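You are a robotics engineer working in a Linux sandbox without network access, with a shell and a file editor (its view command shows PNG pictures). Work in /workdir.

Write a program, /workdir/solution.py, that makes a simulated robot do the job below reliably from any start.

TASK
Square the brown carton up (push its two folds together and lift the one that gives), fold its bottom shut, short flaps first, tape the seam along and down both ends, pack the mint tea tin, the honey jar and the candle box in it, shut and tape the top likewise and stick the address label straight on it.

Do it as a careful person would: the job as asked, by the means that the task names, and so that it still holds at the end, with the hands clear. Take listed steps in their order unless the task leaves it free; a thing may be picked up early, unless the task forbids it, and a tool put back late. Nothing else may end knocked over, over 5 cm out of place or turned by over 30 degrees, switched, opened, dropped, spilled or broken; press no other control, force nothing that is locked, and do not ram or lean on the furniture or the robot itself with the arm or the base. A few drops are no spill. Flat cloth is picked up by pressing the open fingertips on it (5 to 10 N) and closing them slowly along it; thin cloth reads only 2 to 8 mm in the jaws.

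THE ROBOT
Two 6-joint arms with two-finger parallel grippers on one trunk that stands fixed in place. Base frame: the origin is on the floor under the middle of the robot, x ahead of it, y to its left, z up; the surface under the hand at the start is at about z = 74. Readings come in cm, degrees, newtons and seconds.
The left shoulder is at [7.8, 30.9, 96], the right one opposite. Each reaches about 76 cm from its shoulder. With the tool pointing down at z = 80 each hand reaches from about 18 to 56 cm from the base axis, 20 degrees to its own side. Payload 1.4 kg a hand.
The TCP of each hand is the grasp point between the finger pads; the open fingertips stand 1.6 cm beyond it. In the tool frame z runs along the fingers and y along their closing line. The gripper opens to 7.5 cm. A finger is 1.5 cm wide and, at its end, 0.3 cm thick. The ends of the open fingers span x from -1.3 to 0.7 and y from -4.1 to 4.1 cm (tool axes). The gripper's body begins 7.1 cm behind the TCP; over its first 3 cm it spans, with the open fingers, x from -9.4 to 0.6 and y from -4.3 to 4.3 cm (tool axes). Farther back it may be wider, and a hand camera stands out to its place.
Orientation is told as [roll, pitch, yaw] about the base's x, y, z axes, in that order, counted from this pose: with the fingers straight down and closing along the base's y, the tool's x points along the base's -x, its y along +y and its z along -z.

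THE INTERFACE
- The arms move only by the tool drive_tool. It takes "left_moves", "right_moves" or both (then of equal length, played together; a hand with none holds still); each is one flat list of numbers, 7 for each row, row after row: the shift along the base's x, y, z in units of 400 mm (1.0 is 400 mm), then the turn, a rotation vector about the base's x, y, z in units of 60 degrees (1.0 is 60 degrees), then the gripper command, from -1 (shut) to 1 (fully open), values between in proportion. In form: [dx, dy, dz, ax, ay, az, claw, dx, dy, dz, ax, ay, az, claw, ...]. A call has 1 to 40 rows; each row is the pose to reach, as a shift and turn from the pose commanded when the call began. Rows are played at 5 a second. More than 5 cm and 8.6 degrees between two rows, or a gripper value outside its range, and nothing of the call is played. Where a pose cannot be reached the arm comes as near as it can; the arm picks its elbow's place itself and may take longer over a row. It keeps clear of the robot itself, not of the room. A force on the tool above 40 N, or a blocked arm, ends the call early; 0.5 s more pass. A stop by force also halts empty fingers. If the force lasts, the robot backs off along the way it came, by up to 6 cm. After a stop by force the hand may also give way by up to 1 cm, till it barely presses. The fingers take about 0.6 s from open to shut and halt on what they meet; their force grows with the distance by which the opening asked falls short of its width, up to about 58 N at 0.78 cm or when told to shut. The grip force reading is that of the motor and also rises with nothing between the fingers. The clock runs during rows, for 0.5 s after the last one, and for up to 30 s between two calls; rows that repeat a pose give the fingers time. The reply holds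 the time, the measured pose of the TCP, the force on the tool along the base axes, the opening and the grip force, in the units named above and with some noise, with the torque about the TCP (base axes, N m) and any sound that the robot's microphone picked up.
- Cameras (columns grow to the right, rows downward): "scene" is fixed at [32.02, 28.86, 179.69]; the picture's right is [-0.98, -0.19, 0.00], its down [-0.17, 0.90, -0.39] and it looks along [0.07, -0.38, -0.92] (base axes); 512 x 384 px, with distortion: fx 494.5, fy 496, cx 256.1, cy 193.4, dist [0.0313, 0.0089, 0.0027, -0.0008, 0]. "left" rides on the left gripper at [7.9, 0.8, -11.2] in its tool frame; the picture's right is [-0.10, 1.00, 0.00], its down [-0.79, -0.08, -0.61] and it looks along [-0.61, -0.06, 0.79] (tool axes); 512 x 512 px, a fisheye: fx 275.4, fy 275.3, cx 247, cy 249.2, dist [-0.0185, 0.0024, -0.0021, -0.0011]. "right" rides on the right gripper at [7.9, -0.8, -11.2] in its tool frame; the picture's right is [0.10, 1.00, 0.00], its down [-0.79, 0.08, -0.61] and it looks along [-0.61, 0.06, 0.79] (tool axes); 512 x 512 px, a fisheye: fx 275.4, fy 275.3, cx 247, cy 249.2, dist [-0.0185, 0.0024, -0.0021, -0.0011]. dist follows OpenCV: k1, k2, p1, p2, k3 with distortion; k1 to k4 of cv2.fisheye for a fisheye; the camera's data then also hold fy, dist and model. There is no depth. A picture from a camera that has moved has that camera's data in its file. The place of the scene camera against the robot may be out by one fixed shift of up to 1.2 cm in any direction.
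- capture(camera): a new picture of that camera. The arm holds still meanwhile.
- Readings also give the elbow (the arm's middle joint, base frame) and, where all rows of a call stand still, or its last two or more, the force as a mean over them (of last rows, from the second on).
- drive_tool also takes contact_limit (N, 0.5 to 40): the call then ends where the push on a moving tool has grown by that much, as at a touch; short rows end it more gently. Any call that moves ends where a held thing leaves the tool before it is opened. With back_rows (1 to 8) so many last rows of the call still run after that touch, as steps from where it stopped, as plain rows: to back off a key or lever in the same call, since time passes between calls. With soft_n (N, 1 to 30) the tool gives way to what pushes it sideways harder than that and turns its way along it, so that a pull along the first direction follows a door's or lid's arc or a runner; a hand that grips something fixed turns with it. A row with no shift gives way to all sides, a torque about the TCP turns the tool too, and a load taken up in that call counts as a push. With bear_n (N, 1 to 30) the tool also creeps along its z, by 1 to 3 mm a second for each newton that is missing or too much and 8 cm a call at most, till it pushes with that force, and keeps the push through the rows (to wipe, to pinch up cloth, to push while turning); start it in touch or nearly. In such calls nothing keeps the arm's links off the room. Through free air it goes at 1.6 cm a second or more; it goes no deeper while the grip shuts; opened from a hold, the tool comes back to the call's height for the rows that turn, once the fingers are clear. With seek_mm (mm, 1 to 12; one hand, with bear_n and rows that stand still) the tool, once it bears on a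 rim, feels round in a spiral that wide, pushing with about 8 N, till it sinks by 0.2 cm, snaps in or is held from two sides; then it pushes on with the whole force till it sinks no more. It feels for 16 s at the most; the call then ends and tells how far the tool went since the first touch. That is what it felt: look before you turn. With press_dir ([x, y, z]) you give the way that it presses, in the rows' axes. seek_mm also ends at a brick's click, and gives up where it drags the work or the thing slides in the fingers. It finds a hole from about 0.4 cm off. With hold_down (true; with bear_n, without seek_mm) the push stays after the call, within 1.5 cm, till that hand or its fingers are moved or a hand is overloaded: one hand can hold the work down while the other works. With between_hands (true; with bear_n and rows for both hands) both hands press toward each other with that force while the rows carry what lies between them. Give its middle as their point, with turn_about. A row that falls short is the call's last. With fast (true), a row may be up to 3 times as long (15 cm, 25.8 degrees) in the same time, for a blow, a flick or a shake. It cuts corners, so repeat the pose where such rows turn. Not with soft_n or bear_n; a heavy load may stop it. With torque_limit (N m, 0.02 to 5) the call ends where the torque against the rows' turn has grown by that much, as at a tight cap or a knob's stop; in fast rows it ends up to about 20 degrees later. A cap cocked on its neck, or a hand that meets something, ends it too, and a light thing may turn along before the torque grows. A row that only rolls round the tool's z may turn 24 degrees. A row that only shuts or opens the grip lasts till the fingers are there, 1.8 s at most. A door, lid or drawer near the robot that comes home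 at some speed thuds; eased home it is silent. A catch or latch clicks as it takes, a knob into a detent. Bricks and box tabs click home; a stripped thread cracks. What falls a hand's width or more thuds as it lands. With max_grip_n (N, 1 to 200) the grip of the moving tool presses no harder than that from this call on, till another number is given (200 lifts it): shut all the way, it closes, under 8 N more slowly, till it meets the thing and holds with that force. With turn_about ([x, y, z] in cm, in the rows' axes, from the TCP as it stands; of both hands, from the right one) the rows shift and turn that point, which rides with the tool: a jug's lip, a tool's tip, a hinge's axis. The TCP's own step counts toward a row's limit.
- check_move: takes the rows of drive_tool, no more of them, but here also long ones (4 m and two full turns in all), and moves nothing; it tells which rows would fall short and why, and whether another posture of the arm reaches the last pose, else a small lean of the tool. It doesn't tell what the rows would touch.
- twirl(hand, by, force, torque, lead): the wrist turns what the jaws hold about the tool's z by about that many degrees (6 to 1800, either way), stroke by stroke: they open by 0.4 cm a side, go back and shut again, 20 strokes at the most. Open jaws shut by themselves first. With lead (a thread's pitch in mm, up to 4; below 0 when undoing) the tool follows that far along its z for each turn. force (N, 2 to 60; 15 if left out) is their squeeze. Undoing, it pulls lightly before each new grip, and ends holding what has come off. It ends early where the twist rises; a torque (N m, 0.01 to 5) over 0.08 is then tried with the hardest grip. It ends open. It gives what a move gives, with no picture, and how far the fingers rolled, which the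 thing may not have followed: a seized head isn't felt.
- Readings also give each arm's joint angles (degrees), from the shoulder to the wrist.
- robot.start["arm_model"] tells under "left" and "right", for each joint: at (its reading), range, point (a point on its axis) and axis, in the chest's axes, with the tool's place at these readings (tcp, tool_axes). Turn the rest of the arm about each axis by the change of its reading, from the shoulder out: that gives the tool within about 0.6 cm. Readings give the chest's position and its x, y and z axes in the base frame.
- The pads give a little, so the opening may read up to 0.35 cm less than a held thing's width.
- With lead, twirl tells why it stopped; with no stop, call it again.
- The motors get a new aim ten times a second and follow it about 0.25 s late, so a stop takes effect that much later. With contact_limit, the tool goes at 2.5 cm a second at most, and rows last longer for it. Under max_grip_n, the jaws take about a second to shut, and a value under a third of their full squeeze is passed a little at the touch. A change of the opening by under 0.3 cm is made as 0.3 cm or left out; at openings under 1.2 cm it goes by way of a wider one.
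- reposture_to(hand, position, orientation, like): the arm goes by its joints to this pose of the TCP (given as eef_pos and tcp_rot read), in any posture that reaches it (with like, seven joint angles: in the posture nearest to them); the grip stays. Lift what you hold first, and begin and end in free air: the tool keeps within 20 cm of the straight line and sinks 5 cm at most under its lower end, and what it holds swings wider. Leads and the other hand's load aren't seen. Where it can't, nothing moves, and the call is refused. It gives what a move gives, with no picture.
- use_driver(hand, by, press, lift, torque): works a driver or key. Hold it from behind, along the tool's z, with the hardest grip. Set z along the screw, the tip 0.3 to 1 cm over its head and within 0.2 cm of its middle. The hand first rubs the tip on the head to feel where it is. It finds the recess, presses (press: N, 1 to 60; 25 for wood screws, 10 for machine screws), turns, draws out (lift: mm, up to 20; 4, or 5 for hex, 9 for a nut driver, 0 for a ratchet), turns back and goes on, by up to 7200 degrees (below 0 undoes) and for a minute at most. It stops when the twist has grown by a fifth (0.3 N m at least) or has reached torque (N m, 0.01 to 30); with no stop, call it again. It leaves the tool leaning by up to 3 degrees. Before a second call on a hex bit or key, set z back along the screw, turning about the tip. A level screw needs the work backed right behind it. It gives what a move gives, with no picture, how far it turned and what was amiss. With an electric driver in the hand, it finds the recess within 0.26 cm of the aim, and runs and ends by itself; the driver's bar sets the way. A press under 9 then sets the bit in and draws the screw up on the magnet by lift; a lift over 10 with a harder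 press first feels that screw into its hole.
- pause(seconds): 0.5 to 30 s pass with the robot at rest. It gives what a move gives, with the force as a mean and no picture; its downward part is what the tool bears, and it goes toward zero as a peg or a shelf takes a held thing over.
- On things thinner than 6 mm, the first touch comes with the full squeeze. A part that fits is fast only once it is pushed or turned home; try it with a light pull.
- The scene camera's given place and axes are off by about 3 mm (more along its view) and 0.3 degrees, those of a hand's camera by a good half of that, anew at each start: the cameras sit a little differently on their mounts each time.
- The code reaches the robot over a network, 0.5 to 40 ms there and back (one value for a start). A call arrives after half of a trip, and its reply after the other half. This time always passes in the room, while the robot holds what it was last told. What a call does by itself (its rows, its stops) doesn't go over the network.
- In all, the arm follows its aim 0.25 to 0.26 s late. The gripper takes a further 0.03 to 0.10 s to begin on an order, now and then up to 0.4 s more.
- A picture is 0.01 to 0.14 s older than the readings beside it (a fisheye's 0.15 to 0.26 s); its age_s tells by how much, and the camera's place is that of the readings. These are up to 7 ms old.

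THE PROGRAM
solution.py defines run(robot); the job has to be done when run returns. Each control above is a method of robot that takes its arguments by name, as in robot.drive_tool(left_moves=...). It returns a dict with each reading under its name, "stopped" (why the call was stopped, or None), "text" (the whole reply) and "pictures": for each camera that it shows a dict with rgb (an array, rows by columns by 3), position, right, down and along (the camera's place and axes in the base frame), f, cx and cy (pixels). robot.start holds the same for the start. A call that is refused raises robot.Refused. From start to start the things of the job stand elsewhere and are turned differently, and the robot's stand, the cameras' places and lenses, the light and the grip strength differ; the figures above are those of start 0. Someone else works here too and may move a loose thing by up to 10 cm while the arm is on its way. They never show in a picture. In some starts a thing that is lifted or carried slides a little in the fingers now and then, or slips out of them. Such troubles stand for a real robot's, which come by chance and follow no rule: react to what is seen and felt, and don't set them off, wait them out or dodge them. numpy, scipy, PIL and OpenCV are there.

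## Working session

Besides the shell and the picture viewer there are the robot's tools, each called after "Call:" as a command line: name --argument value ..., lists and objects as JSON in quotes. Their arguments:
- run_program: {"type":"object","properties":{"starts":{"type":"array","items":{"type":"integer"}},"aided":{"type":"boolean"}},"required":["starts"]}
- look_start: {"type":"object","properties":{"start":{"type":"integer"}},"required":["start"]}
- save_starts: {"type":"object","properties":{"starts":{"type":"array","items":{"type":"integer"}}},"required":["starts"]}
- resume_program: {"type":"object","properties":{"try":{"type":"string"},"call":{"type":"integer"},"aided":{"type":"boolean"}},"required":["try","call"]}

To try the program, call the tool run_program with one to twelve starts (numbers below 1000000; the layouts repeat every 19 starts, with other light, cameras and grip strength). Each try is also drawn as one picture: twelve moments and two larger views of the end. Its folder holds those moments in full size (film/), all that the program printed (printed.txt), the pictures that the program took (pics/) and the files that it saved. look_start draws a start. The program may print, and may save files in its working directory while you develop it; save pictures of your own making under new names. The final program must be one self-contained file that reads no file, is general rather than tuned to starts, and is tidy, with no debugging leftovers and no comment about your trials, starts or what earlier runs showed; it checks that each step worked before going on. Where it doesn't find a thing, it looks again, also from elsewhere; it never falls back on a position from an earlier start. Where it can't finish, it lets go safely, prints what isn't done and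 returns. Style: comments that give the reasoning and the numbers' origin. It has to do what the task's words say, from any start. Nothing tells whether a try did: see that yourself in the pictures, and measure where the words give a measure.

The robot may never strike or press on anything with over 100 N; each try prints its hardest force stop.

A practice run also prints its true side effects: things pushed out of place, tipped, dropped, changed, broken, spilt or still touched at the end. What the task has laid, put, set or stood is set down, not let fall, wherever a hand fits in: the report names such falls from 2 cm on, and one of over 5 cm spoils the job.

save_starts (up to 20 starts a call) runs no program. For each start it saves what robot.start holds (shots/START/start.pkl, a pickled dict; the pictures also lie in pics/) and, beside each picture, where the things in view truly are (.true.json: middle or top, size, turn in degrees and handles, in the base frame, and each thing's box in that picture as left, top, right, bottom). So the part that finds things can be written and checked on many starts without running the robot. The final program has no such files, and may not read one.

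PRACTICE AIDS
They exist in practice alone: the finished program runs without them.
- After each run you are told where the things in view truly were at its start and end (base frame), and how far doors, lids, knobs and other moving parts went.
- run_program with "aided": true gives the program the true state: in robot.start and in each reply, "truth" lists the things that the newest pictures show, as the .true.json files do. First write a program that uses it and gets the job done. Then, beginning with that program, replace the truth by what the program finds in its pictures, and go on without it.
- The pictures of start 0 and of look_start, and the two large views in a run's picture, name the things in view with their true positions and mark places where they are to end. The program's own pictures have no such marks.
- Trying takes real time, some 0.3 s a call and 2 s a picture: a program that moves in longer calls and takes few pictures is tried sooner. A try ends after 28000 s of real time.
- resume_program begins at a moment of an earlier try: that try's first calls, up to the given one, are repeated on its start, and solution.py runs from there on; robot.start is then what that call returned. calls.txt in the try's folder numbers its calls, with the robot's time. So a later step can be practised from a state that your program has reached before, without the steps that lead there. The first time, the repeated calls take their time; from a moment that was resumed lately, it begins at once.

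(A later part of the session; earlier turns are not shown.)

View /workdir/runs/130_start1008/film.png

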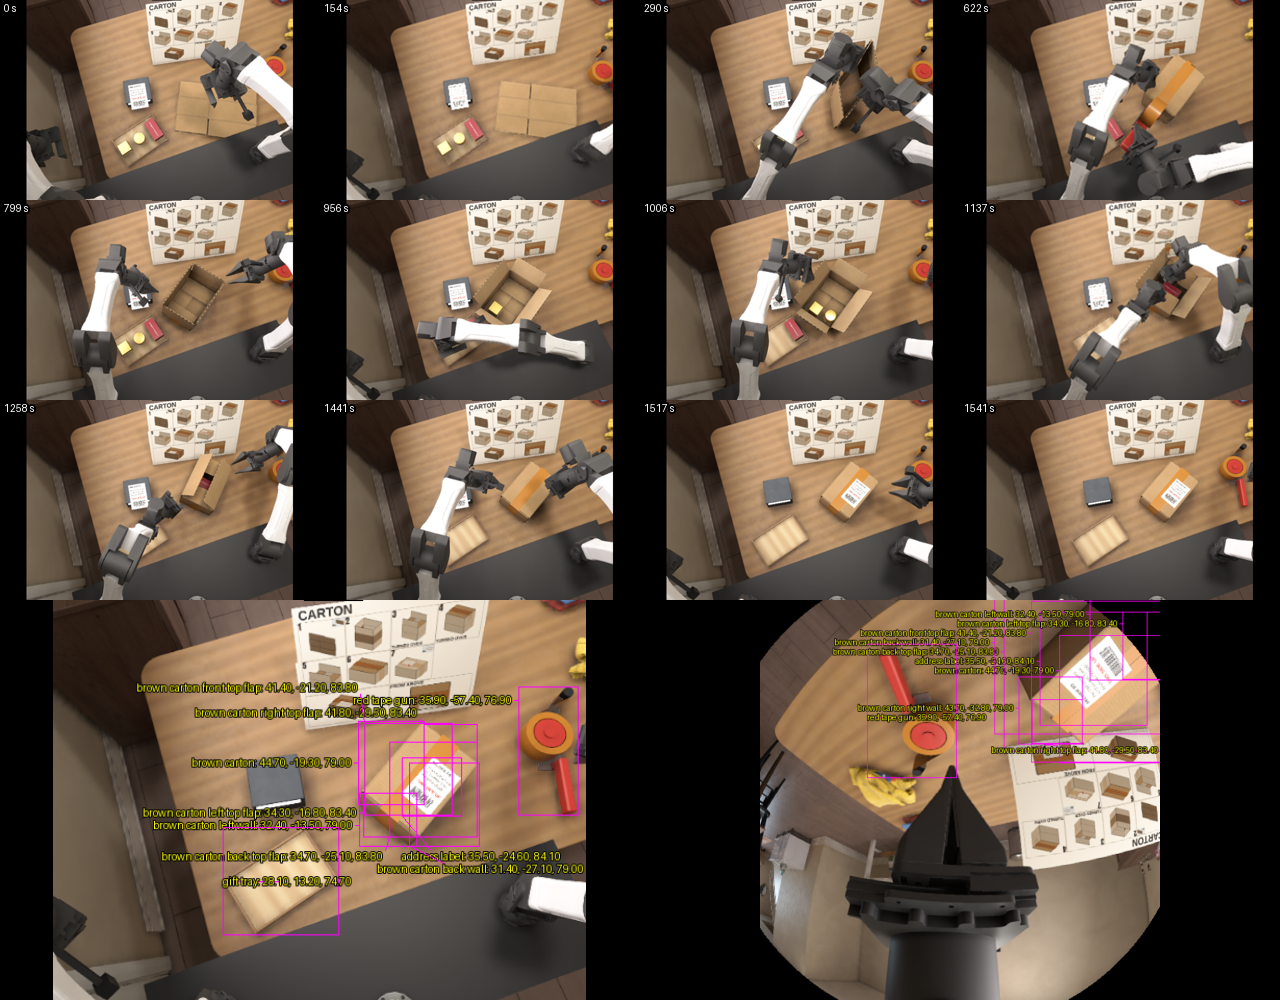

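```bash
cd /workdir && cat lq.sh; ./lq.sh 130 1006 1834 1880 | cut -c1-220; cat p/m_label.py
```

```text
#!/bin/bash
W=400 ./lr.sh "$@" | sed -E 's/[lr]b=(9[0-9]|10[0-9]) //g; s/[fB]b=(89|9[01]) //g; s/th=8[789] //; s/ t90//; s/ (79.0|86.4) y/ y/; s/\| true.*//; s/-0\.0/0/g; s/ 0\.0/ 0/g' | cut -c1-${WW:-150}
[1834] l 32.2 -12.4 89.7 e 0.1 -0.1 0 | lt=90 Bt=90 ft=90 rt=92 47.6 -15.5 y-58
MARK label call 1834 cpu 109 clock 1767.5
  hand press the label down right [ 0.  -0.3] 3 0
[1836] l 29.2 44.0 102.4 e 0.1 0.3 0.2 | Bt=90 rt=92 ft=90 lt=90 47.6 -15.5 y-58
[1838] l 27.3 44.4 103.1 e -0.1 0.2 0.1 | Bt=90 rt=92 ft=90 lt=90 47.6 -15.5 y-58
[1840] r 30.8 -25.8 102.9 e -0.1 -0.1 -0.1 | Bt=90 rt=92 lt=90 ft=90 47.6 -15.5 y-58
  LOOK label on the carton 37.9 -22.5 -58.7  moved -0.3 -0.5 -0.9 score 0.74 err -0.6 -0.3 0 0.3
[1844] r 40.2 -26.2 87.1 e -0.1 0.1 0 | Bt=90 rt=92 ft=90 lt=90 47.6 -15.5 y-58
[1846] r 40.2 -26.2 85.6 e 0.3 -0.1 0 | Bt=90 rt=92 ft=90 lt=90 47.6 -15.5 y-58
[1848] r 38.6 -24.7 83.5 e 0 0 0 | Bt=90 rt=92 ft=90 lt=90 47.6 -15.5 y-58 !! stopped in row 8 (right hand): the force on the tool passed its limit at
  !! RETRY stopped in row 8 (right hand): the force on the tool passed its limit at 40 N (the readings are from after the stop); the commanded pose is
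[1850] r 38.6 -24.6 87.5 e 0.3 0.1 -0.1 | Bt=90 rt=92 ft=90 lt=90 47.6 -15.5 y-58 !! None stops so far: 1, the hardest at 40 N
[1852] l 27.3 44.4 103.1 e 0 0 0.1 | Bt=90 rt=92 ft=90 lt=90 47.6 -15.5 y-58 !! None stops so far: 1, the hardest at 40 N
[1854] r 27.1 -42.8 101.7 e 0.1 0.1 0.1 | Bt=90 rt=92 ft=90 lt=90 47.6 -15.5 y-58 !! None stops so far: 1, the hardest at 40 N
  hand press the label down right [-0.  -0.4] 4 0
[1856] l 27.3 44.4 103.1 e 0 0 0.1 | Bt=90 rt=92 ft=90 lt=90 47.6 -15.5 y-58 !! None stops so far: 1, the hardest at 40 N
[1858] r 31.6 -26.0 102.3 e 0.1 0.1 -0.1 | Bt=90 rt=92 lt=90 ft=90 47.6 -15.5 y-58 !! None stops so far: 1, the hardest at 40 N
  LOOK label on the carton 37.9 -22.4 -58.9  moved 0 0 -0.2 score 0.73 err -0.7 -0.3 0 0.1
[1862] r 40.1 -26.2 87.1 e 0 0.1 0 | Bt=90 rt=92 ft=90 lt=90 47.6 -15.5 y-58 !! None stops so far: 1, the hardest at 40 N
[1864] r 40.1 -26.2 85.6 e 0.2 -0.1 -0.1 | Bt=90 rt=92 ft=90 lt=90 47.6 -15.5 y-58 !! None stops so far: 1, the hardest at 40 N
[1866] r 39.0 -24.3 85.6 e 0.3 -0.2 -0.1 | Bt=90 rt=92 ft=90 lt=90 47.6 -15.5 y-58 !! None stops so far: 1, the hardest at 40 N
[1868] r 37.9 -22.4 85.6 e 0.4 -0.2 -0.1 | Bt=90 ft=90 rt=92 lt=90 47.6 -15.5 y-58 !! None stops so far: 1, the hardest at 40 N
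[1870] r 36.7 -20.5 85.6 e 0.5 -0.2 -0.1 | Bt=90 lt=90 ft=90 rt=92 47.6 -15.5 y-58 !! None stops so far: 1, the hardest at 40 N
[1872] r 35.6 -18.7 85.6 e 0.4 -0.2 -0.2 | Bt=90 lt=90 ft=90 rt=92 47.6 -15.5 y-58 !! None stops so far: 1, the hardest at 40 N
[1874] r 35.6 -18.7 89.6 e 0.4 -0.2 -0.3 | Bt=90 lt=90 ft=90 rt=92 47.6 -15.5 y-58 !! None stops so far: 1, the hardest at 40 N
[1876] r 32.1 -32.5 97.8 e -0.1 0.2 -0.1 | Bt=90 rt=92 ft=90 lt=90 47.6 -15.5 y-58 !! None stops so far: 1, the hardest at 40 N
  LOOK label on the carton 38.4 -22.3 -58.9  moved 0.5 0.1 -0.1 score 0.83 err -0.2 -0.2 0 0.1
MARK press call 1878 cpu 110 clock None
[1880] r 35.9 -61.0 82.6 e 0 0 -0.1 | rt=92 Bt=90 ft=90 47.6 -15.5 y-58 !! None stops so far: 1, the hardest at 40 N
  LOOK tape gun 40.5 -57.4 17.1  moved 0.5 0.8 2.4 score 0.61 err -0.1 -0.1 0 1.1
# ---------------------------------------------------------------- the label

LABEL_LENGTH, LABEL_HEIGHT = 11.4, 7.5


def label_pose(point, yaw, pitch, x):
    """The fingertips at this point, one above and one under a label that runs along yaw. x: turn in its plane, and a half turn."""
    return tip_at(point, rz(yaw) @ ry(pitch) @ rz(x[..., 0]) @ rx(180 * (x[..., 1] > 0)) @ frame(X, Y))


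def lay_label(bench):
    """Peels the label off by its free end, and rolls it onto the top from the far end on."""
    rig, carton, plan, reach = bench.rig, bench.look(bench.carton, *bench.rig.arms, aim=True), [], LABEL_LENGTH - 1.4

    def laying(yaw, angle, x):
        """The label hangs about 12 degrees below the fingers' line. It lies on the near flap, as the leaflet shows it."""
        end = carton.at(0, -2.8, TOP) + rz(yaw) @ X * LABEL_LENGTH / 2
        return label_pose(end + rz(yaw) @ ry(angle) @ X * -reach, yaw, 36, x)

    def taking(label, x, back=0, up=0):
        return label_pose(label.at(1.2 - LABEL_LENGTH / 2 - back, 0, LABEL_HEIGHT + up), label.yaw, x[..., 2], x)

    def hover(label):
        options = []
        for arm, yaw in ((bench.left, carton.yaw), (bench.right, carton.yaw + 180)):
            space = bench.space(LABEL.name, 'carton').plus(work=label.boxes() + carton.boxes()).beside(rig.other(arm))

            def cost(x):
                total = (x[:, 0] / 25) ** 2 + ((x[:, 2] - 12) / 8) ** 2 + 3 * (arm is bench.right)
                for pose in (taking(label, x), taking(label, x, 4), taking(label, x, 10, 6), laying(yaw, 48, x), laying(yaw, 9, x)):
                    total = posture_cost(arm, *pose, 1.5, space, total, room=1, keep=100)
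                return total

            x, least = search(cost, (-45, -1, 8), (45, 1, 32), 400, 2)
            cost(x[None]); print('  label', arm.name, x, '%.0f' % least)  # DEV
            options.append((least, arm, yaw, x))
        plan[:] = least, arm, yaw, x = min(options, key=lambda option: option[0])
        if least > 100:
            raise Trouble('no hand can bring the label to the carton')
        return {arm: taking(label, x, 4)}

    for arm in rig.arms:
        park(rig, arm, bench.space())
    label = bench.approach(LABEL.name, hover, gap=2.2)
    _, arm, yaw, x = plan
    rig.move(arm, taking(label, x, 3.5))
    rig.settle(arm)
    rig.move(arm, taking(label, x), step=0.6, steer=[arm])
    rig.jaws(arm, 0, max_grip_n=15)
    rig.move(arm, taking(label, x, 3, 1.5), taking(label, x, 10, 6))
    # The label's far end, hanging down.
    p, R = laying(yaw, 48, x)
    arm.held = balls((carton.at(0, -2.8, TOP) + grid([LABEL_LENGTH / 2], [-3, 3], [0]) @ rz(-yaw) - p) @ R, 1)
    travel(rig, arm, raised((p, R), 4), bench.space())
    rig.settle(arm)
    rig.move(arm, *[laying(yaw, angle, x) for angle in np.linspace(48, 4.5, 12)], step=0.7)
    arm.let_go()
    rig.jaws(arm, 1.2)
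    for back, up in ((1.5, 0.3), (2.5, 0.5), (3, 4)):
        rig.shift(arm, rz(yaw) @ vec(-back, 0, up))
    x, y, z = carton.at(0, -2.8, TOP)
    bench.note(replace(STUCK_LABEL, x=x, y=y, z=z, yaw=yaw))


def press_label(bench):
    """Presses the label down from the end that was laid first; the open fingers bear on both its halves at once."""
    rig, carton, label, spots = bench.rig, bench.carton, bench.things[STUCK_LABEL.name], np.linspace(4.4, -4.4, 5)

    def pose(x, u):
        """x: the hand's lean along the label, and a half turn about the fingers."""
        return tip_at(label.at(u), carton.R @ ry(x[..., 0]) @ rz(180 * (x[..., 1] > 0)) @ DOWN)

    def cost(arm, x):
        space, total = bench.space('carton').plus(work=carton.boxes()), (x[:, 0] / 25) ** 2
        for u, up in grid(spots[::4], (0, 4)):
            total = posture_cost(arm, *raised(pose(x, u), up), 3.5, space, total, keep=60)
        return total

    arm, x = best_hand(rig.arms, cost, (-50, -1), (50, 1), 'press the label down')
    park(rig, rig.other(arm), bench.space())
    label = bench.look(label, arm, aim=True)
    travel(rig, arm, raised(pose(x, spots[0]), 3), bench.space(), gap=3.5)
    for touch in (pose(x, u) for u in spots):
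        rig.move(arm, raised(touch, 1.5), *[(*touch, -Z * push) for push in (0, 5, 10, 10, 10, 10, 3)], raised(touch, 1.5))
    rig.shift(arm, 4 * Z)
    label = bench.look(label, arm, aim=True)
    u, v, _ = (label.at() - carton.at()) @ carton.R
    if abs(wrap(label.yaw - carton.yaw, 180)) > 8 or abs(u) > 5 or abs(v) > 4.2:
        raise Trouble('the label does not lie straight on the top')
```

View /workdir/runs/130_start1006/film.png

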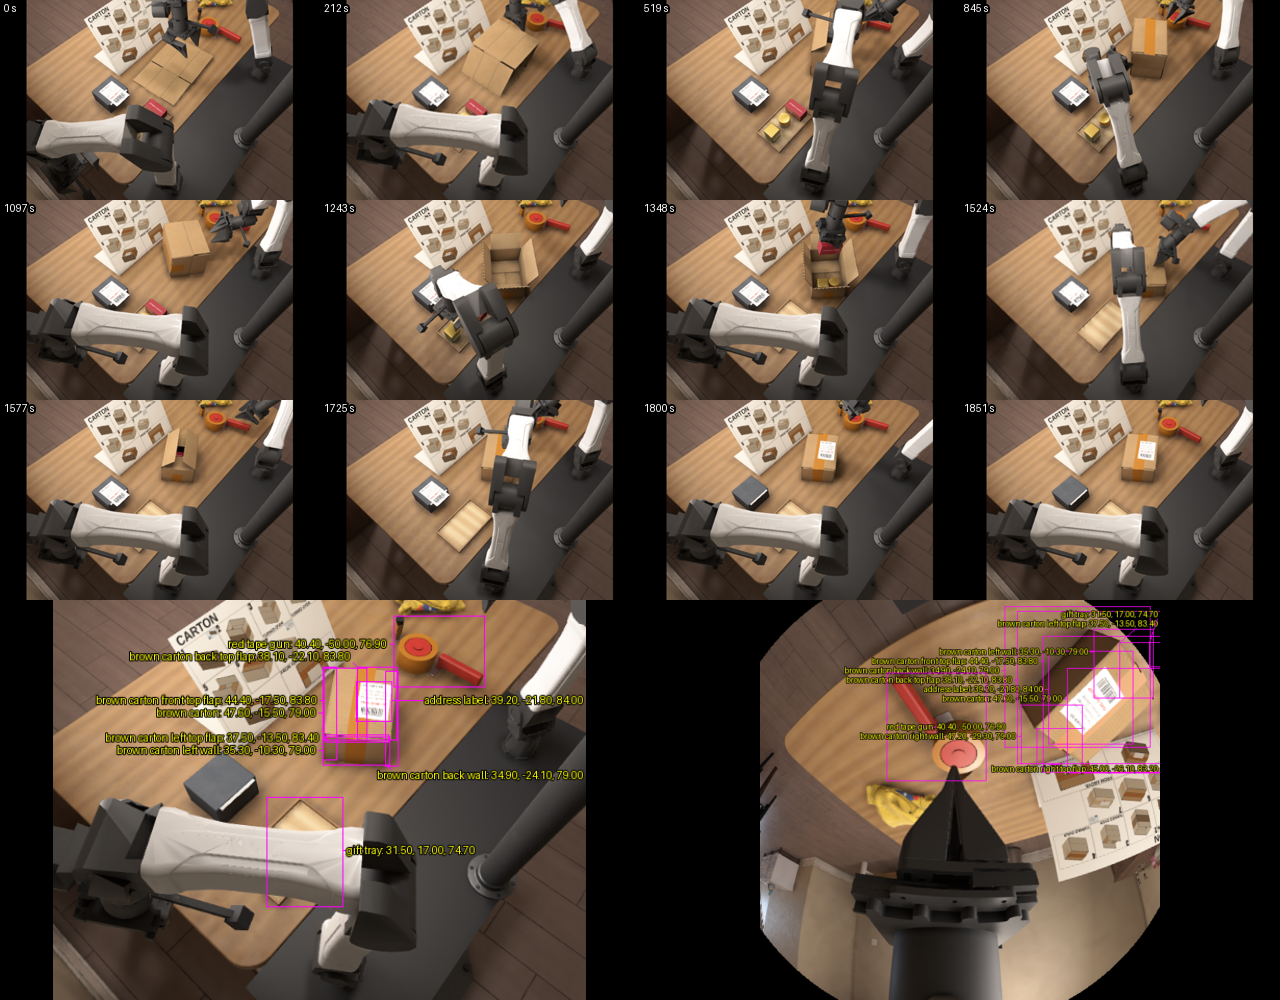

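```bash
cd /workdir && grep -a -E "^\[(184[4-9]|185[0-2]|186[0-9]|187[0-4])\]" runs/130_start1006/out.txt | cut -c1-80; for s in 1005 1007 1008 1015; do echo $s; awk '/^MARK label/{f=1} /^MARK press/{f=0} f' runs/130_start$s/out.txt | grep -a -E "^\[|hand" | cut -d'|' -f1 | tail -9 | head -7; done; ls runs/130_start1006; grep -a -n "^184[6-8]" runs/130_start1006/calls.txt | cut -c1-900
```

```text
[1844] r 40.2 -26.2 87.1 e -0.1 0.1 -0.0 F -4 0 0 | Bt=90 rt=92 ft=90 lt=90 th=8
[1846] r 40.2 -26.2 85.6 e 0.3 -0.1 -0.0 F 0 -1 -2 | Bt=90 rt=92 ft=90 lt=90 th=
[1848] r 38.6 -24.7 83.5 e -0.0 0.0 0.0 F -1 -0 2 | Bt=90 rt=92 ft=90 lt=90 th=8
[1850] r 38.6 -24.6 87.5 e 0.3 0.1 -0.1 F 0 -2 -2 | Bt=90 rt=92 ft=90 lt=90 th=8
[1852] l 27.3 44.4 103.1 e -0.0 0.0 0.1 F 1 2 3 | Bt=90 rt=92 ft=90 lt=90 th=88 
[1862] r 40.1 -26.2 87.1 e -0.0 0.1 -0.0 F -5 0 -0 | Bt=90 rt=92 ft=90 lt=90 th=
[1864] r 40.1 -26.2 85.6 e 0.2 -0.1 -0.1 F 1 0 -2 | Bt=90 rt=92 ft=90 lt=90 th=8
[1866] r 39.0 -24.3 85.6 e 0.3 -0.2 -0.1 F 1 -1 -2 | Bt=90 rt=92 ft=90 lt=90 th=
[1868] r 37.9 -22.4 85.6 e 0.4 -0.2 -0.1 F 0 -0 -2 | Bt=90 ft=90 rt=92 lt=90 th=
[1870] r 36.7 -20.5 85.6 e 0.5 -0.2 -0.1 F -1 -1 -3 | Bt=90 lt=90 ft=90 rt=92 th
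[1872] r 35.6 -18.7 85.6 e 0.4 -0.2 -0.2 F 1 -2 -2 | Bt=90 lt=90 ft=90 rt=92 th=
[1874] r 35.6 -18.7 89.6 e 0.4 -0.2 -0.3 F 1 -1 -3 | Bt=90 lt=90 ft=90 rt=92 th=
1005
[1585] r 33.0 -32.3 98.7 e -0.0 0.1 -0.0 F 1 1 1 
[1589] r 39.8 -23.2 87.1 e -0.1 0.3 0.0 F -5 -1 -0 
[1591] r 39.8 -23.2 85.6 e 0.1 0.2 -0.1 F 0 -0 -2 
[1593] r 38.6 -21.4 85.6 e 0.1 0.1 -0.1 F -0 0 -3 
[1595] r 37.4 -19.5 85.6 e 0.2 0.1 0.0 F 0 -0 -2 
[1597] r 36.2 -17.7 85.6 e 0.2 0.2 0.0 F 1 -1 -1 
[1599] r 35.0 -15.8 85.6 e 0.1 0.1 0.0 F 0 -1 -2 
1007
[1536] r 29.5 -24.0 103.0 e 0.0 0.0 -0.0 F 2 0 3 
[1540] r 37.1 -23.6 87.1 e 0.1 -0.1 0.1 F -4 1 -1 
[1542] r 37.1 -23.6 85.6 e 0.4 -0.2 0.2 F 1 1 -2 
[1544] r 35.8 -21.8 85.6 e 0.3 -0.2 0.2 F -1 -1 -2 
[1546] r 34.6 -20.0 85.6 e 0.4 -0.1 -0.1 F 0 -0 -2 
[1548] r 33.4 -18.1 85.6 e 0.3 -0.1 -0.0 F 0 -1 -2 
[1550] r 32.2 -16.3 85.6 e 0.3 -0.0 -0.1 F 0 -1 -3 
1008
[1538] r 29.4 -26.6 102.9 e 0.0 0.2 -0.0 F 2 0 3 
[1542] r 37.0 -28.3 87.1 e -0.0 -0.0 -0.2 F 1 -0 2 
[1544] r 37.0 -28.3 85.6 e 0.5 0.0 0.1 F 1 -0 -2 
[1546] r 35.9 -26.4 85.6 e 0.4 0.1 -0.1 F 0 -1 -2 
[1548] r 34.9 -24.5 85.6 e 0.4 0.1 -0.1 F 0 -1 -2 
[1550] r 33.8 -22.6 85.6 e 0.4 0.2 -0.0 F -0 0 -2 
[1552] r 32.7 -20.7 85.6 e 0.4 0.2 -0.1 F 1 -0 -3 
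1015
[1506] r 30.9 -33.2 98.3 e -0.1 -0.0 -0.1 F 0 1 1 
[1510] r 38.0 -24.5 87.1 e -0.1 0.3 -0.1 F -5 -0 -1 
[1512] r 38.0 -24.5 85.6 e 0.2 0.2 0.0 F 1 0 -2 
[1514] r 36.9 -22.7 85.6 e 0.4 0.0 0.1 F -0 -0 -2 
[1516] r 35.7 -20.8 85.6 e 0.3 0.1 -0.1 F 1 -1 -2 
[1518] r 34.5 -18.9 85.6 e 0.2 0.0 0.0 F 0 -1 -3 
[1520] r 33.4 -17.0 85.6 e 0.2 0.2 0.1 F 0 -1 -3 
calls.txt
film
film.png
out.txt
pics
pics.pkl
printed.txt
solution.py
state_aside.pkl
state_back.pkl
state_bottom.pkl
state_candles.pkl
state_jar.pkl
state_label.pkl
state_open.pkl
state_over.pkl
state_press.pkl
state_spread.pkl
state_square.pkl
state_survey.pkl
state_tape.pkl
state_tape2.pkl
state_tin.pkl
state_top.pkl
1846:1846 1787.5 s drive_tool
1847:1847 1787.5 s check_move
1848:1848 1789.5 s drive_tool
```

```bash
cd /workdir && cat p/a_base.py p/b_robot.py
```

```text
"""Makes up a flat carton, packs three goods in it, tapes it shut and labels it.

The arms' readings are off by up to some centimetres, so the program first calibrates both arms from their cameras.
After that every step goes the same way: look, plan the hands' postures against a box model of the room, move,
and look again to see whether it worked. Lengths are in cm, angles in degrees, forces in N.
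"""
import math
from contextlib import suppress
from dataclasses import dataclass, replace

import cv2
import numpy as np
from scipy.spatial.transform import Rotation, Slerp


class Trouble(Exception):
    """A step could not be planned or did not work."""


class Stopped(Trouble):
    """The robot ended a move early."""


class Lost(Stopped):
    """The robot says that what it held has left the fingers."""


class Unreachable(Stopped):
    """The robot says that a move would fall short, so it has not been begun."""


# ---------------------------------------------------------------- geometry

X, Y, Z = np.eye(3)
TABLE = 74.0
RANDOM = np.random.default_rng(0)      # shared by all searches, so that a second attempt finds other postures


def vec(*values):
    return np.array(values, float)


def norm(v):
    return np.linalg.norm(v, axis=-1)


def unit(v):
    return v / norm(v)[..., None]


def dot(a, b):
    return (a * b).sum(-1)


def sin(degrees):
    return np.sin(np.radians(degrees))


def cos(degrees):
    return np.cos(np.radians(degrees))


def wrap(angle, period=360):
    return (angle + period / 2) % period - period / 2


def about(axis, degrees):
    """Rotation matrices about the x, y or z axis (0, 1, 2), one for each angle given."""
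    R = np.zeros(np.shape(degrees) + (3, 3))
    i, j = (axis + 1) % 3, (axis + 2) % 3
    R[..., axis, axis] = 1
    R[..., i, i] = R[..., j, j] = cos(degrees)
    R[..., j, i] = sin(degrees)
    R[..., i, j] = -R[..., j, i]
    return R


def rx(degrees):
    return about(0, degrees)


def ry(degrees):
    return about(1, degrees)


def rz(degrees):
    return about(2, degrees)


def turned(rotation_vector):
    return Rotation.from_rotvec(rotation_vector, degrees=True).as_matrix()


def rotvec(R):
    return Rotation.from_matrix(R).as_rotvec(degrees=True)


def apply(R, v):
    return (R @ v[..., None])[..., 0]


def frame(z, x):
    """The rotation with this z axis whose x axis is nearest to x."""
    z = unit(z)
    x = unit(x - z * (x @ z))
    return np.column_stack([x, np.cross(z, x), z])


def grid(*axes):
    return np.stack(np.meshgrid(*axes, indexing='ij'), -1).reshape(-1, len(axes)).astype(float)


def steps_between(a, b, step, turn):
    return max(1, math.ceil(max(norm(b[0] - a[0]) / step, norm(rotvec(b[1] @ a[1].T)) / turn)))


def between(a, b, count):
    """Evenly spaced poses (position, rotation) after a, up to b."""
    w = rotvec(b[1] @ a[1].T)
    return [(a[0] + (b[0] - a[0]) * t, turned(w * t) @ a[1]) for t in np.arange(1, count + 1) / count]


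def box(centre, size, R=np.eye(3)):
    return vec(*centre), R, vec(*size) / 2


def bar(a, b, width, across):
    return box((a + b) / 2, (width, width, norm(b - a) + width * 0.9), frame(b - a, across))


def box_distance(points, boxes):
    """Distance of each point to the nearest box, negative inside it."""
    points = points.astype(np.float32)
    least = np.full(points.shape[:-1], 99, np.float32)
    for centre, R, half in boxes:
        out = np.abs(points @ R.astype(np.float32) - (centre @ R).astype(np.float32)) - half.astype(np.float32)
        most = np.maximum(np.maximum(out[..., 0], out[..., 1]), out[..., 2])
        out = np.maximum(out, 0)
        least = np.minimum(least, np.where(most > 0, np.sqrt(np.einsum('...i,...i', out, out)), most))
    return least


def balls(points, radius):
    return np.c_[points, np.full(len(points), float(radius))]


def search(cost, low, high, tries=3000, rounds=5):
    """Least cost within bounds, by random tries that narrow round the best few. cost takes rows of parameters."""
    low, high = vec(*low), vec(*high)
    x = RANDOM.uniform(low, high, (tries, len(low)))
    f = cost(x)
    for i in range(rounds):
        best = np.argsort(f)[:max(2, 24 >> i)]
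        spread = np.minimum(high - low, 90) * 0.12 * 0.65 ** i
        new = np.clip(x[RANDOM.choice(best, 240)] + RANDOM.normal(0, spread, (240, len(low))), low, high)
        x, f = np.vstack([x[best], new]), np.r_[f[best], cost(new)]
    return x[f.argmin()], f.min()


# ---------------------------------------------------------------- kinematics

# Link lengths and joint ranges as robot.start["arm_model"] has them, for the six joints that move.
# side is +1 for the left arm and -1 for the right one, which is its mirror image.
UPPER_ARM, FOREARM, WRIST_LINK, ELBOW_BEND = 26.4, 25.22, 7.41, 13.76
WRIST = vec(-4.395, 0, -16.6)          # where the last two axes cross, in the tool frame
Q_MIN, Q_MAX = vec(-148, -88, 2, -88, 2, -118), vec(173, 118, 175, 88, 178, 118)
DOWN = np.diag([-1.0, 1.0, -1.0])      # the tool's axes at roll = pitch = yaw = 0
TIP = vec(-0.3, 0, 1.6)                # the middle of the fingers' ends, in the tool frame


def shoulder(side):
    return vec(6, 30 * side, 96)


def chain(side, q):
    """Tool position and rotation for joint angles q, with a point on each joint's axis and that axis."""
    swing = rz(-side * q[..., 0])
    outward, across = swing[..., 0], swing[..., 1]

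    def link(pitch, length):
        return length * (outward * sin(pitch)[..., None] + Z * cos(pitch)[..., None])

    pitch = q[..., 1:4].sum(-1)
    base = shoulder(side) + 0 * outward
    hinge = base + 2 * outward
    elbow = hinge + link(q[..., 1], UPPER_ARM)
    knuckle = elbow + link(q[..., 1] + q[..., 2] - ELBOW_BEND, FOREARM)
    wrist = knuckle + link(pitch, WRIST_LINK)
    last = swing @ ry(pitch)
    R = last @ rx(-side * (q[..., 4] - 90)) @ rz(-side * q[..., 5])
    axes = [-side * Z, across, across, across, -side * last[..., 0], -side * R[..., 2]]
    return wrist - R @ WRIST, R, [base, hinge, elbow, knuckle, wrist, wrist], axes


def forward(side, q):
    return chain(side, q)[:2]


def inverse(side, p, R):
    """Joint angles for tool poses, elbow up. Out of reach the elbow comes out straight."""
    wrist = p + R @ WRIST - shoulder(side)
    azimuth = np.degrees(np.arctan2(wrist[..., 1], wrist[..., 0]))
    swing, z = rz(azimuth), R[..., 2]
    pitch = (np.degrees(np.arctan2(dot(z, swing[..., 0]), z[..., 2])) + 30) % 360 - 30
    q5 = 90 + side * np.degrees(np.arcsin(np.clip(dot(z, swing[..., 1]), -1, 1)))
    axis5 = (swing @ ry(pitch))[..., 0]
    q6 = side * np.degrees(np.arctan2(dot(axis5, R[..., 1]), dot(axis5, R[..., 0])))
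    out = np.hypot(wrist[..., 0], wrist[..., 1]) - 2 - WRIST_LINK * sin(pitch)
    up = wrist[..., 2] - WRIST_LINK * cos(pitch)
    bend = np.degrees(np.arccos(np.clip((out ** 2 + up ** 2 - UPPER_ARM ** 2 - FOREARM ** 2) / (2 * UPPER_ARM * FOREARM), -1, 1)))
    q2 = np.degrees(np.arctan2(out, up) - np.arctan2(FOREARM * sin(bend), UPPER_ARM + FOREARM * cos(bend)))
    q3 = bend + ELBOW_BEND
    return np.stack([-side * azimuth, q2, q3, pitch - q2 - q3, q5, q6], -1)


def weight_torques(q):
    """What the arm's own weight puts on each joint, in N m."""
    pitch = q[..., 1:4].sum(-1)
    wrist = (0.8 + 0.44 * sin(q[..., 4])) * sin(pitch)
    elbow = wrist + 5.07 * sin(q[..., 1] + q[..., 2] - ELBOW_BEND)
    return np.stack([0 * pitch, elbow + 8.1 * sin(q[..., 1]), elbow, wrist, -0.44 * cos(pitch) * cos(q[..., 4]), 0 * pitch], -1)


def tip_at(point, R):
    """The tool pose that puts the fingertips at this point."""
    return point - R @ TIP, R
# ---------------------------------------------------------------- arms

# The joints are springs. These stiffnesses (N m/rad) and the friction in Arm.lead are fitted to the difference
# between commanded and measured joint angles; the gears' give (degrees per N m) and play to the cameras' places.
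STIFFNESS = vec(80, 80, 80, 10, 10, 10)
GIVE = vec(0, 0.045, 0.08, 0.53, 0.9, 0)
PLAY = vec(0.14, 0.04, 0, 0.04, 0.08, 0.17)
TRIM_LIMIT = vec(4, 4, 4, 12, 12, 8)      # degrees of extra lead, about 12 N at the fingertips
NO_FORCE = np.zeros(3)


class Arm:
    """One arm. Joint angles are always those that it reports; poses are where the tool truly is."""

    def __init__(self, name, reply):
        self.name, self.side = name, 1 if name == 'left' else -1
        self.offsets, self.shift = np.zeros(6), np.zeros(3)       # of the joints' zeros and of the whole arm
        self.eye_shift, self.eye_turn = np.zeros(3), np.eye(3)    # of the camera on its mount
        self.let_go()
        self.read(reply)
        self.rest()
        self.grip = self.gap

    def let_go(self):
        self.cargo = None                 # what it carries, as it last stood, and the tool's pose in that thing's frame
        self.held = np.zeros((0, 4))      # balls (x, y, z, radius) that fill what it carries, in the tool frame
        self.load = (0, np.zeros(3))      # that thing's weight and centre of mass

    def read(self, reply):
        angles = Rotation.from_euler('xyz', reply[self.name + '_tcp_rot'], degrees=True)
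        self.reading = vec(*reply[self.name + '_eef_pos']), angles.as_matrix() @ DOWN
        # Both are rounded, so their mean is finer than either. The third of the seven joints never moves.
        self.q = (inverse(self.side, *self.reading) + np.delete(reply[self.name + '_joint angles'], 2)) / 2
        self.gap = reply[self.name + '_finger_gap']

    def rest(self):
        """Takes the place where the arm stands as its aim, as the robot does after a stop."""
        self.command, self.aim = self.reading, self.q.copy()
        self.heading, self.trim = np.zeros(6), np.zeros(6)

    def true(self, q):
        return q + self.offsets + GIVE * weight_torques(q + self.offsets)

    def pose_at(self, q):
        p, R = forward(self.side, self.true(q))
        return p + self.shift, R

    @property
    def pose(self):
        return self.pose_at(self.q)

    @property
    def goal(self):
        return self.pose_at(self.aim)

    @property
    def tip(self):
        p, R = self.pose
        return p + R @ TIP

    @property
    def lag(self):
        """How far the fingertips stand from their aim: the surest sign of contact on these soft arms."""
        p, R = self.goal
        return self.tip - p - R @ TIP

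    def margin(self, q):
        """Degrees to the nearest joint limit, which binds the true and the reported angle, or to a stretched elbow."""
        low, high = q + np.minimum(self.offsets, 0), q + np.maximum(self.offsets, 0)
        return np.minimum(np.minimum(low - Q_MIN, Q_MAX - high).min(-1) - 1.5, low[..., 2] - 34)

    def solve(self, p, R):
        q = inverse(self.side, p - self.shift, R)
        q = q - GIVE * weight_torques(q) - self.offsets
        return q, self.margin(q)

    def lead(self, q, heading, push):
        """How far the command must lie beyond q for the arm to get there and push with this force (and torque)."""
        p, R, joints, axes = chain(self.side, q + self.offsets)

        def torques(point, force):
            return vec(*[np.cross(point - joint, force) @ axis for joint, axis in zip(joints, axes)]) / 100

        wanted = torques(p, push[:3]) + torques(p + R @ self.load[1], Z * self.load[0])
        if len(push) == 6:
            wanted += np.array(axes) @ push[3:] / 100
        # Friction grows with the weight that a joint bears.
        borne = weight_torques(q + self.offsets)
        friction = vec(0.3, 0.25, 0.3, 0.5, 0.58, 0.55) + vec(0, 0.11, 0.11, 0.4, 1.2, 0) * abs(borne)
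        return np.degrees(wanted / STIFFNESS) + heading * friction + vec(0, 0, -0.2, 0, 0, 0) + self.trim


class Rig:
    """The robot's controls in terms of true poses and of forces."""

    def __init__(self, robot):
        self.robot = robot
        self.left, self.right = self.arms = Arm('left', robot.start), Arm('right', robot.start)
        self.scene_shift, self.scene_turn = np.zeros(3), np.eye(3)

    def other(self, arm):
        return self.right if arm is self.left else self.left

    def capture(self, name):
        return Camera(name, self.robot.capture(camera=name)['pictures'][name], self)

    def play(self, rows, **options):
        """Runs {arm: [(joint angles, force), ...]}, all lists equally long."""
        commands = {}
        for arm, own in rows.items():
            before, heading, commands[arm] = arm.aim, arm.heading, []
            for q, push in own:
                # Friction turns round as soon as a joint has gone a tenth of a degree the other way.
                heading = np.clip(heading + (q - before) / 0.1, -1, 1)
                ahead = np.clip(q + arm.lead(q, heading, push), Q_MIN + 0.3, Q_MAX - 0.3)
                commands[arm].append((forward(arm.side, ahead), q, heading))
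                before = q
        # The lead may stretch a row beyond the 5 cm and 8.6 degrees that are allowed.
        sequence, last = [], {arm: arm.command for arm in rows}
        for row in zip(*commands.values()):
            row = dict(zip(rows, row))
            count = max(steps_between(last[arm], row[arm][0], 4.9, 8.4) for arm in rows)
            parts = {arm: between(last[arm], row[arm][0], count) for arm in rows}
            sequence += [{arm: (parts[arm][i], *row[arm][1:]) for arm in rows} for i in range(count)]
            last = {arm: row[arm][0] for arm in rows}
        while sequence:
            # A call has up to 40 rows. Its turns count from its start, and would flip round at 180 degrees.
            turns = [max(norm(rotvec(row[arm][0][1] @ arm.command[1].T)) for arm in rows) for row in sequence[:40]]
            count = next((i for i, turn in enumerate(turns) if turn > 165), 40)
            self.drive(sequence[:count], options)
            sequence = sequence[count:]

    def drive(self, part, options):
        moves = {}
        for arm in part[0]:
            p0, R0 = arm.command
            poses = [row[arm][0] for row in part]
            moves[arm.name + '_moves'] = [float(v) for p, R in poses
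                                          for v in (*(p - p0) / 40, *rotvec(R @ R0.T) / 60, arm.grip / 3.75 - 1)]
        try:
            # A row that falls short would leave the commanded pose unknown, so the robot is asked first.
            answer = self.robot.check_move(**moves)['text']
            if 'fall short' in answer:
                raise Unreachable(answer)
            reply = self.robot.drive_tool(**moves, **options)
        except self.robot.Refused as refusal:
            raise Stopped(str(refusal))
        for arm in self.arms:
            arm.read(reply)
        why = reply['stopped'] or ' '.join(line for line in reply['text'].split('\n') if 'out of reach' in line)
        if why:
            # A stop also makes the arm that held still give up its command.
            for arm in self.arms if reply['stopped'] else part[0]:
                arm.rest()
            raise Lost(why) if 'left the tool' in why else Stopped(why)
        for arm in part[0]:
            arm.command, arm.aim, arm.heading = part[-1][arm]

    def restate(self, arm):
        """Rows count from the last command. Where the robot's idea of that differs from ours, this tells it outright."""
        p, R = arm.command
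        with suppress(self.robot.Refused):
            arm.read(self.robot.reposture_to(hand=arm.name, position=p.tolist(), like=np.insert(arm.q, 2, 0).tolist(),
                                             orientation=Rotation.from_matrix(R @ DOWN).as_euler('xyz', degrees=True).tolist()))

    def follow(self, paths, step=1.0, hold=0, steer=(), **options):
        """Takes each arm in {arm: [(position, rotation[, force]), ...]} through its poses, in straight lines.

        Arms in steer make up for their lag every third row, and so overcome a resistance that isn't known.
        """
        rows, last = {arm: [] for arm in paths}, {arm: arm.goal for arm in paths}
        for poses in zip(*paths.values()):
            count = max(steps_between(last[arm], pose, step, min(3 * step + 1.5, 7)) for arm, pose in zip(paths, poses))
            for arm, pose in zip(paths, poses):
                for p, R in between(last[arm], pose, count):
                    q, margin = arm.solve(p, R)
                    if margin < -1:
                        raise Trouble(f'the {arm.name} arm cannot reach {p.round()}')
                    rows[arm].append((q, pose[2] if len(pose) > 2 else NO_FORCE))
                last[arm] = pose
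        rows = {arm: own + own[-1:] * hold for arm, own in rows.items()}
        total = len(next(iter(rows.values())))
        chunk = 3 if steer else total
        for i in range(0, total, chunk):
            self.play({arm: own[i:i + chunk] for arm, own in rows.items()}, **options)
            for arm in steer:
                if norm(arm.lag) > 3:
                    raise Trouble(f'the {arm.name} hand is held up')
                arm.trim = np.clip(arm.trim + 0.8 * (arm.aim - arm.q), -TRIM_LIMIT, TRIM_LIMIT)

    def move(self, arm, *poses, **options):
        self.follow({arm: poses}, **options)

    def shift(self, arm, by, **options):
        p, R = arm.goal
        self.move(arm, (p + by, R), **options)

    def settle(self, arm):
        """Works off the few millimetres by which an arm comes to rest beside its aim."""
        for _ in range(3):
            if norm(arm.lag) < 0.15:
                break
            arm.trim = np.clip(arm.trim + 0.8 * (arm.aim - arm.q), -TRIM_LIMIT, TRIM_LIMIT)
            self.move(arm, arm.goal, hold=1)

    def jaws(self, arm, gap, **options):
        arm.grip = float(np.clip(gap, 0, 7.5))
        self.move(arm, arm.goal, hold=6 if gap == 0 else 3, **options)


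# ---------------------------------------------------------------- cameras

# What the shut gripper covers of its own camera's picture, and the fisheye's image circle.
GRIPPER_OUTLINE = np.array([(245, 200), (272, 243), (316, 298), (330, 335), (388, 338), (388, 422), (338, 457), (338, 512),
                            (156, 512), (156, 457), (104, 422), (104, 338), (162, 335), (176, 295), (218, 243)])
HAND_MASK = cv2.fillPoly(cv2.circle(np.zeros((512, 512), np.uint8), (247, 249), 292, 255, -1), [GRIPPER_OUTLINE], 0)


class Camera:
    """One picture with the lens and the place that it was taken from."""

    def __init__(self, name, data, rig):
        self.name, self.rgb = name, data['rgb']
        self.focal, self.centre = vec(data['f'], data.get('fy', data['f'])), vec(data['cx'], data['cy'])
        self.lens, self.fisheye = vec(*data.get('dist', [0] * 5)), data.get('model') == 'fisheye'
        u, _, vt = np.linalg.svd(np.column_stack([data['right'], data['down'], data['along']]))
        self.given = vec(*data['position']), u @ vt
        self.postures = {arm.name: (arm.q - PLAY * arm.heading, arm.gap) for arm in rig.arms}
        self.mask = HAND_MASK if self.fisheye else np.full(self.rgb.shape[:2], 255, np.uint8)
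        for arm in rig.arms:
            if arm.name == name:
                p, R = arm.reading
                self.given = (self.given[0] - p) @ R, R.T @ self.given[1]
        self.place(rig)

    def place(self, rig):
        """Sets the camera's true pose from the rig's calibration."""
        if self.name == 'scene':
            self.p, self.R = self.given[0] + rig.scene_shift, rig.scene_turn @ self.given[1]
        else:
            arm = getattr(rig, self.name)
            p, R = arm.pose_at(self.postures[self.name][0])
            self.p, self.R = p + R @ (self.given[0] + arm.eye_shift), R @ arm.eye_turn @ self.given[1]

    def distort(self, x, y):
        k = self.lens
        r2 = x * x + y * y
        gain = 1 + r2 * (k[0] + r2 * (k[1] + r2 * k[4]))
        return np.stack([x * gain + 2 * k[2] * x * y + k[3] * (r2 + 2 * x * x), y * gain + k[2] * (r2 + 2 * y * y) + 2 * k[3] * x * y], -1)

    def stretch(self, angle):
        k, a2 = self.lens, angle * angle
        return 1 + a2 * (k[0] + a2 * (k[1] + a2 * (k[2] + a2 * k[3])))

    def project(self, points):
        c = (points - self.p) @ self.R
        if self.fisheye:
            r = np.hypot(c[..., 0], c[..., 1]) + 1e-9
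            angle = np.minimum(np.arctan2(r, c[..., 2]), 1.4)
            return c[..., :2] * (angle * self.stretch(angle) / r)[..., None] * self.focal + self.centre
        depth = np.maximum(c[..., 2], 1)
        return self.distort(np.clip(c[..., 0] / depth, -2, 2), np.clip(c[..., 1] / depth, -2, 2)) * self.focal + self.centre

    def rays(self, pixels):
        """Unit vectors toward these pixels, in the camera's axes."""
        seen = (pixels - self.centre) / self.focal
        if self.fisheye:
            r = angle = norm(seen) + 1e-9
            for _ in range(6):
                angle = r / self.stretch(angle)
            return np.c_[seen * (np.sin(angle) / r)[:, None], np.cos(angle)]
        ideal = seen
        for _ in range(6):
            ideal = ideal + seen - self.distort(*ideal.T)
        return unit(np.c_[ideal, np.ones(len(ideal))])
```

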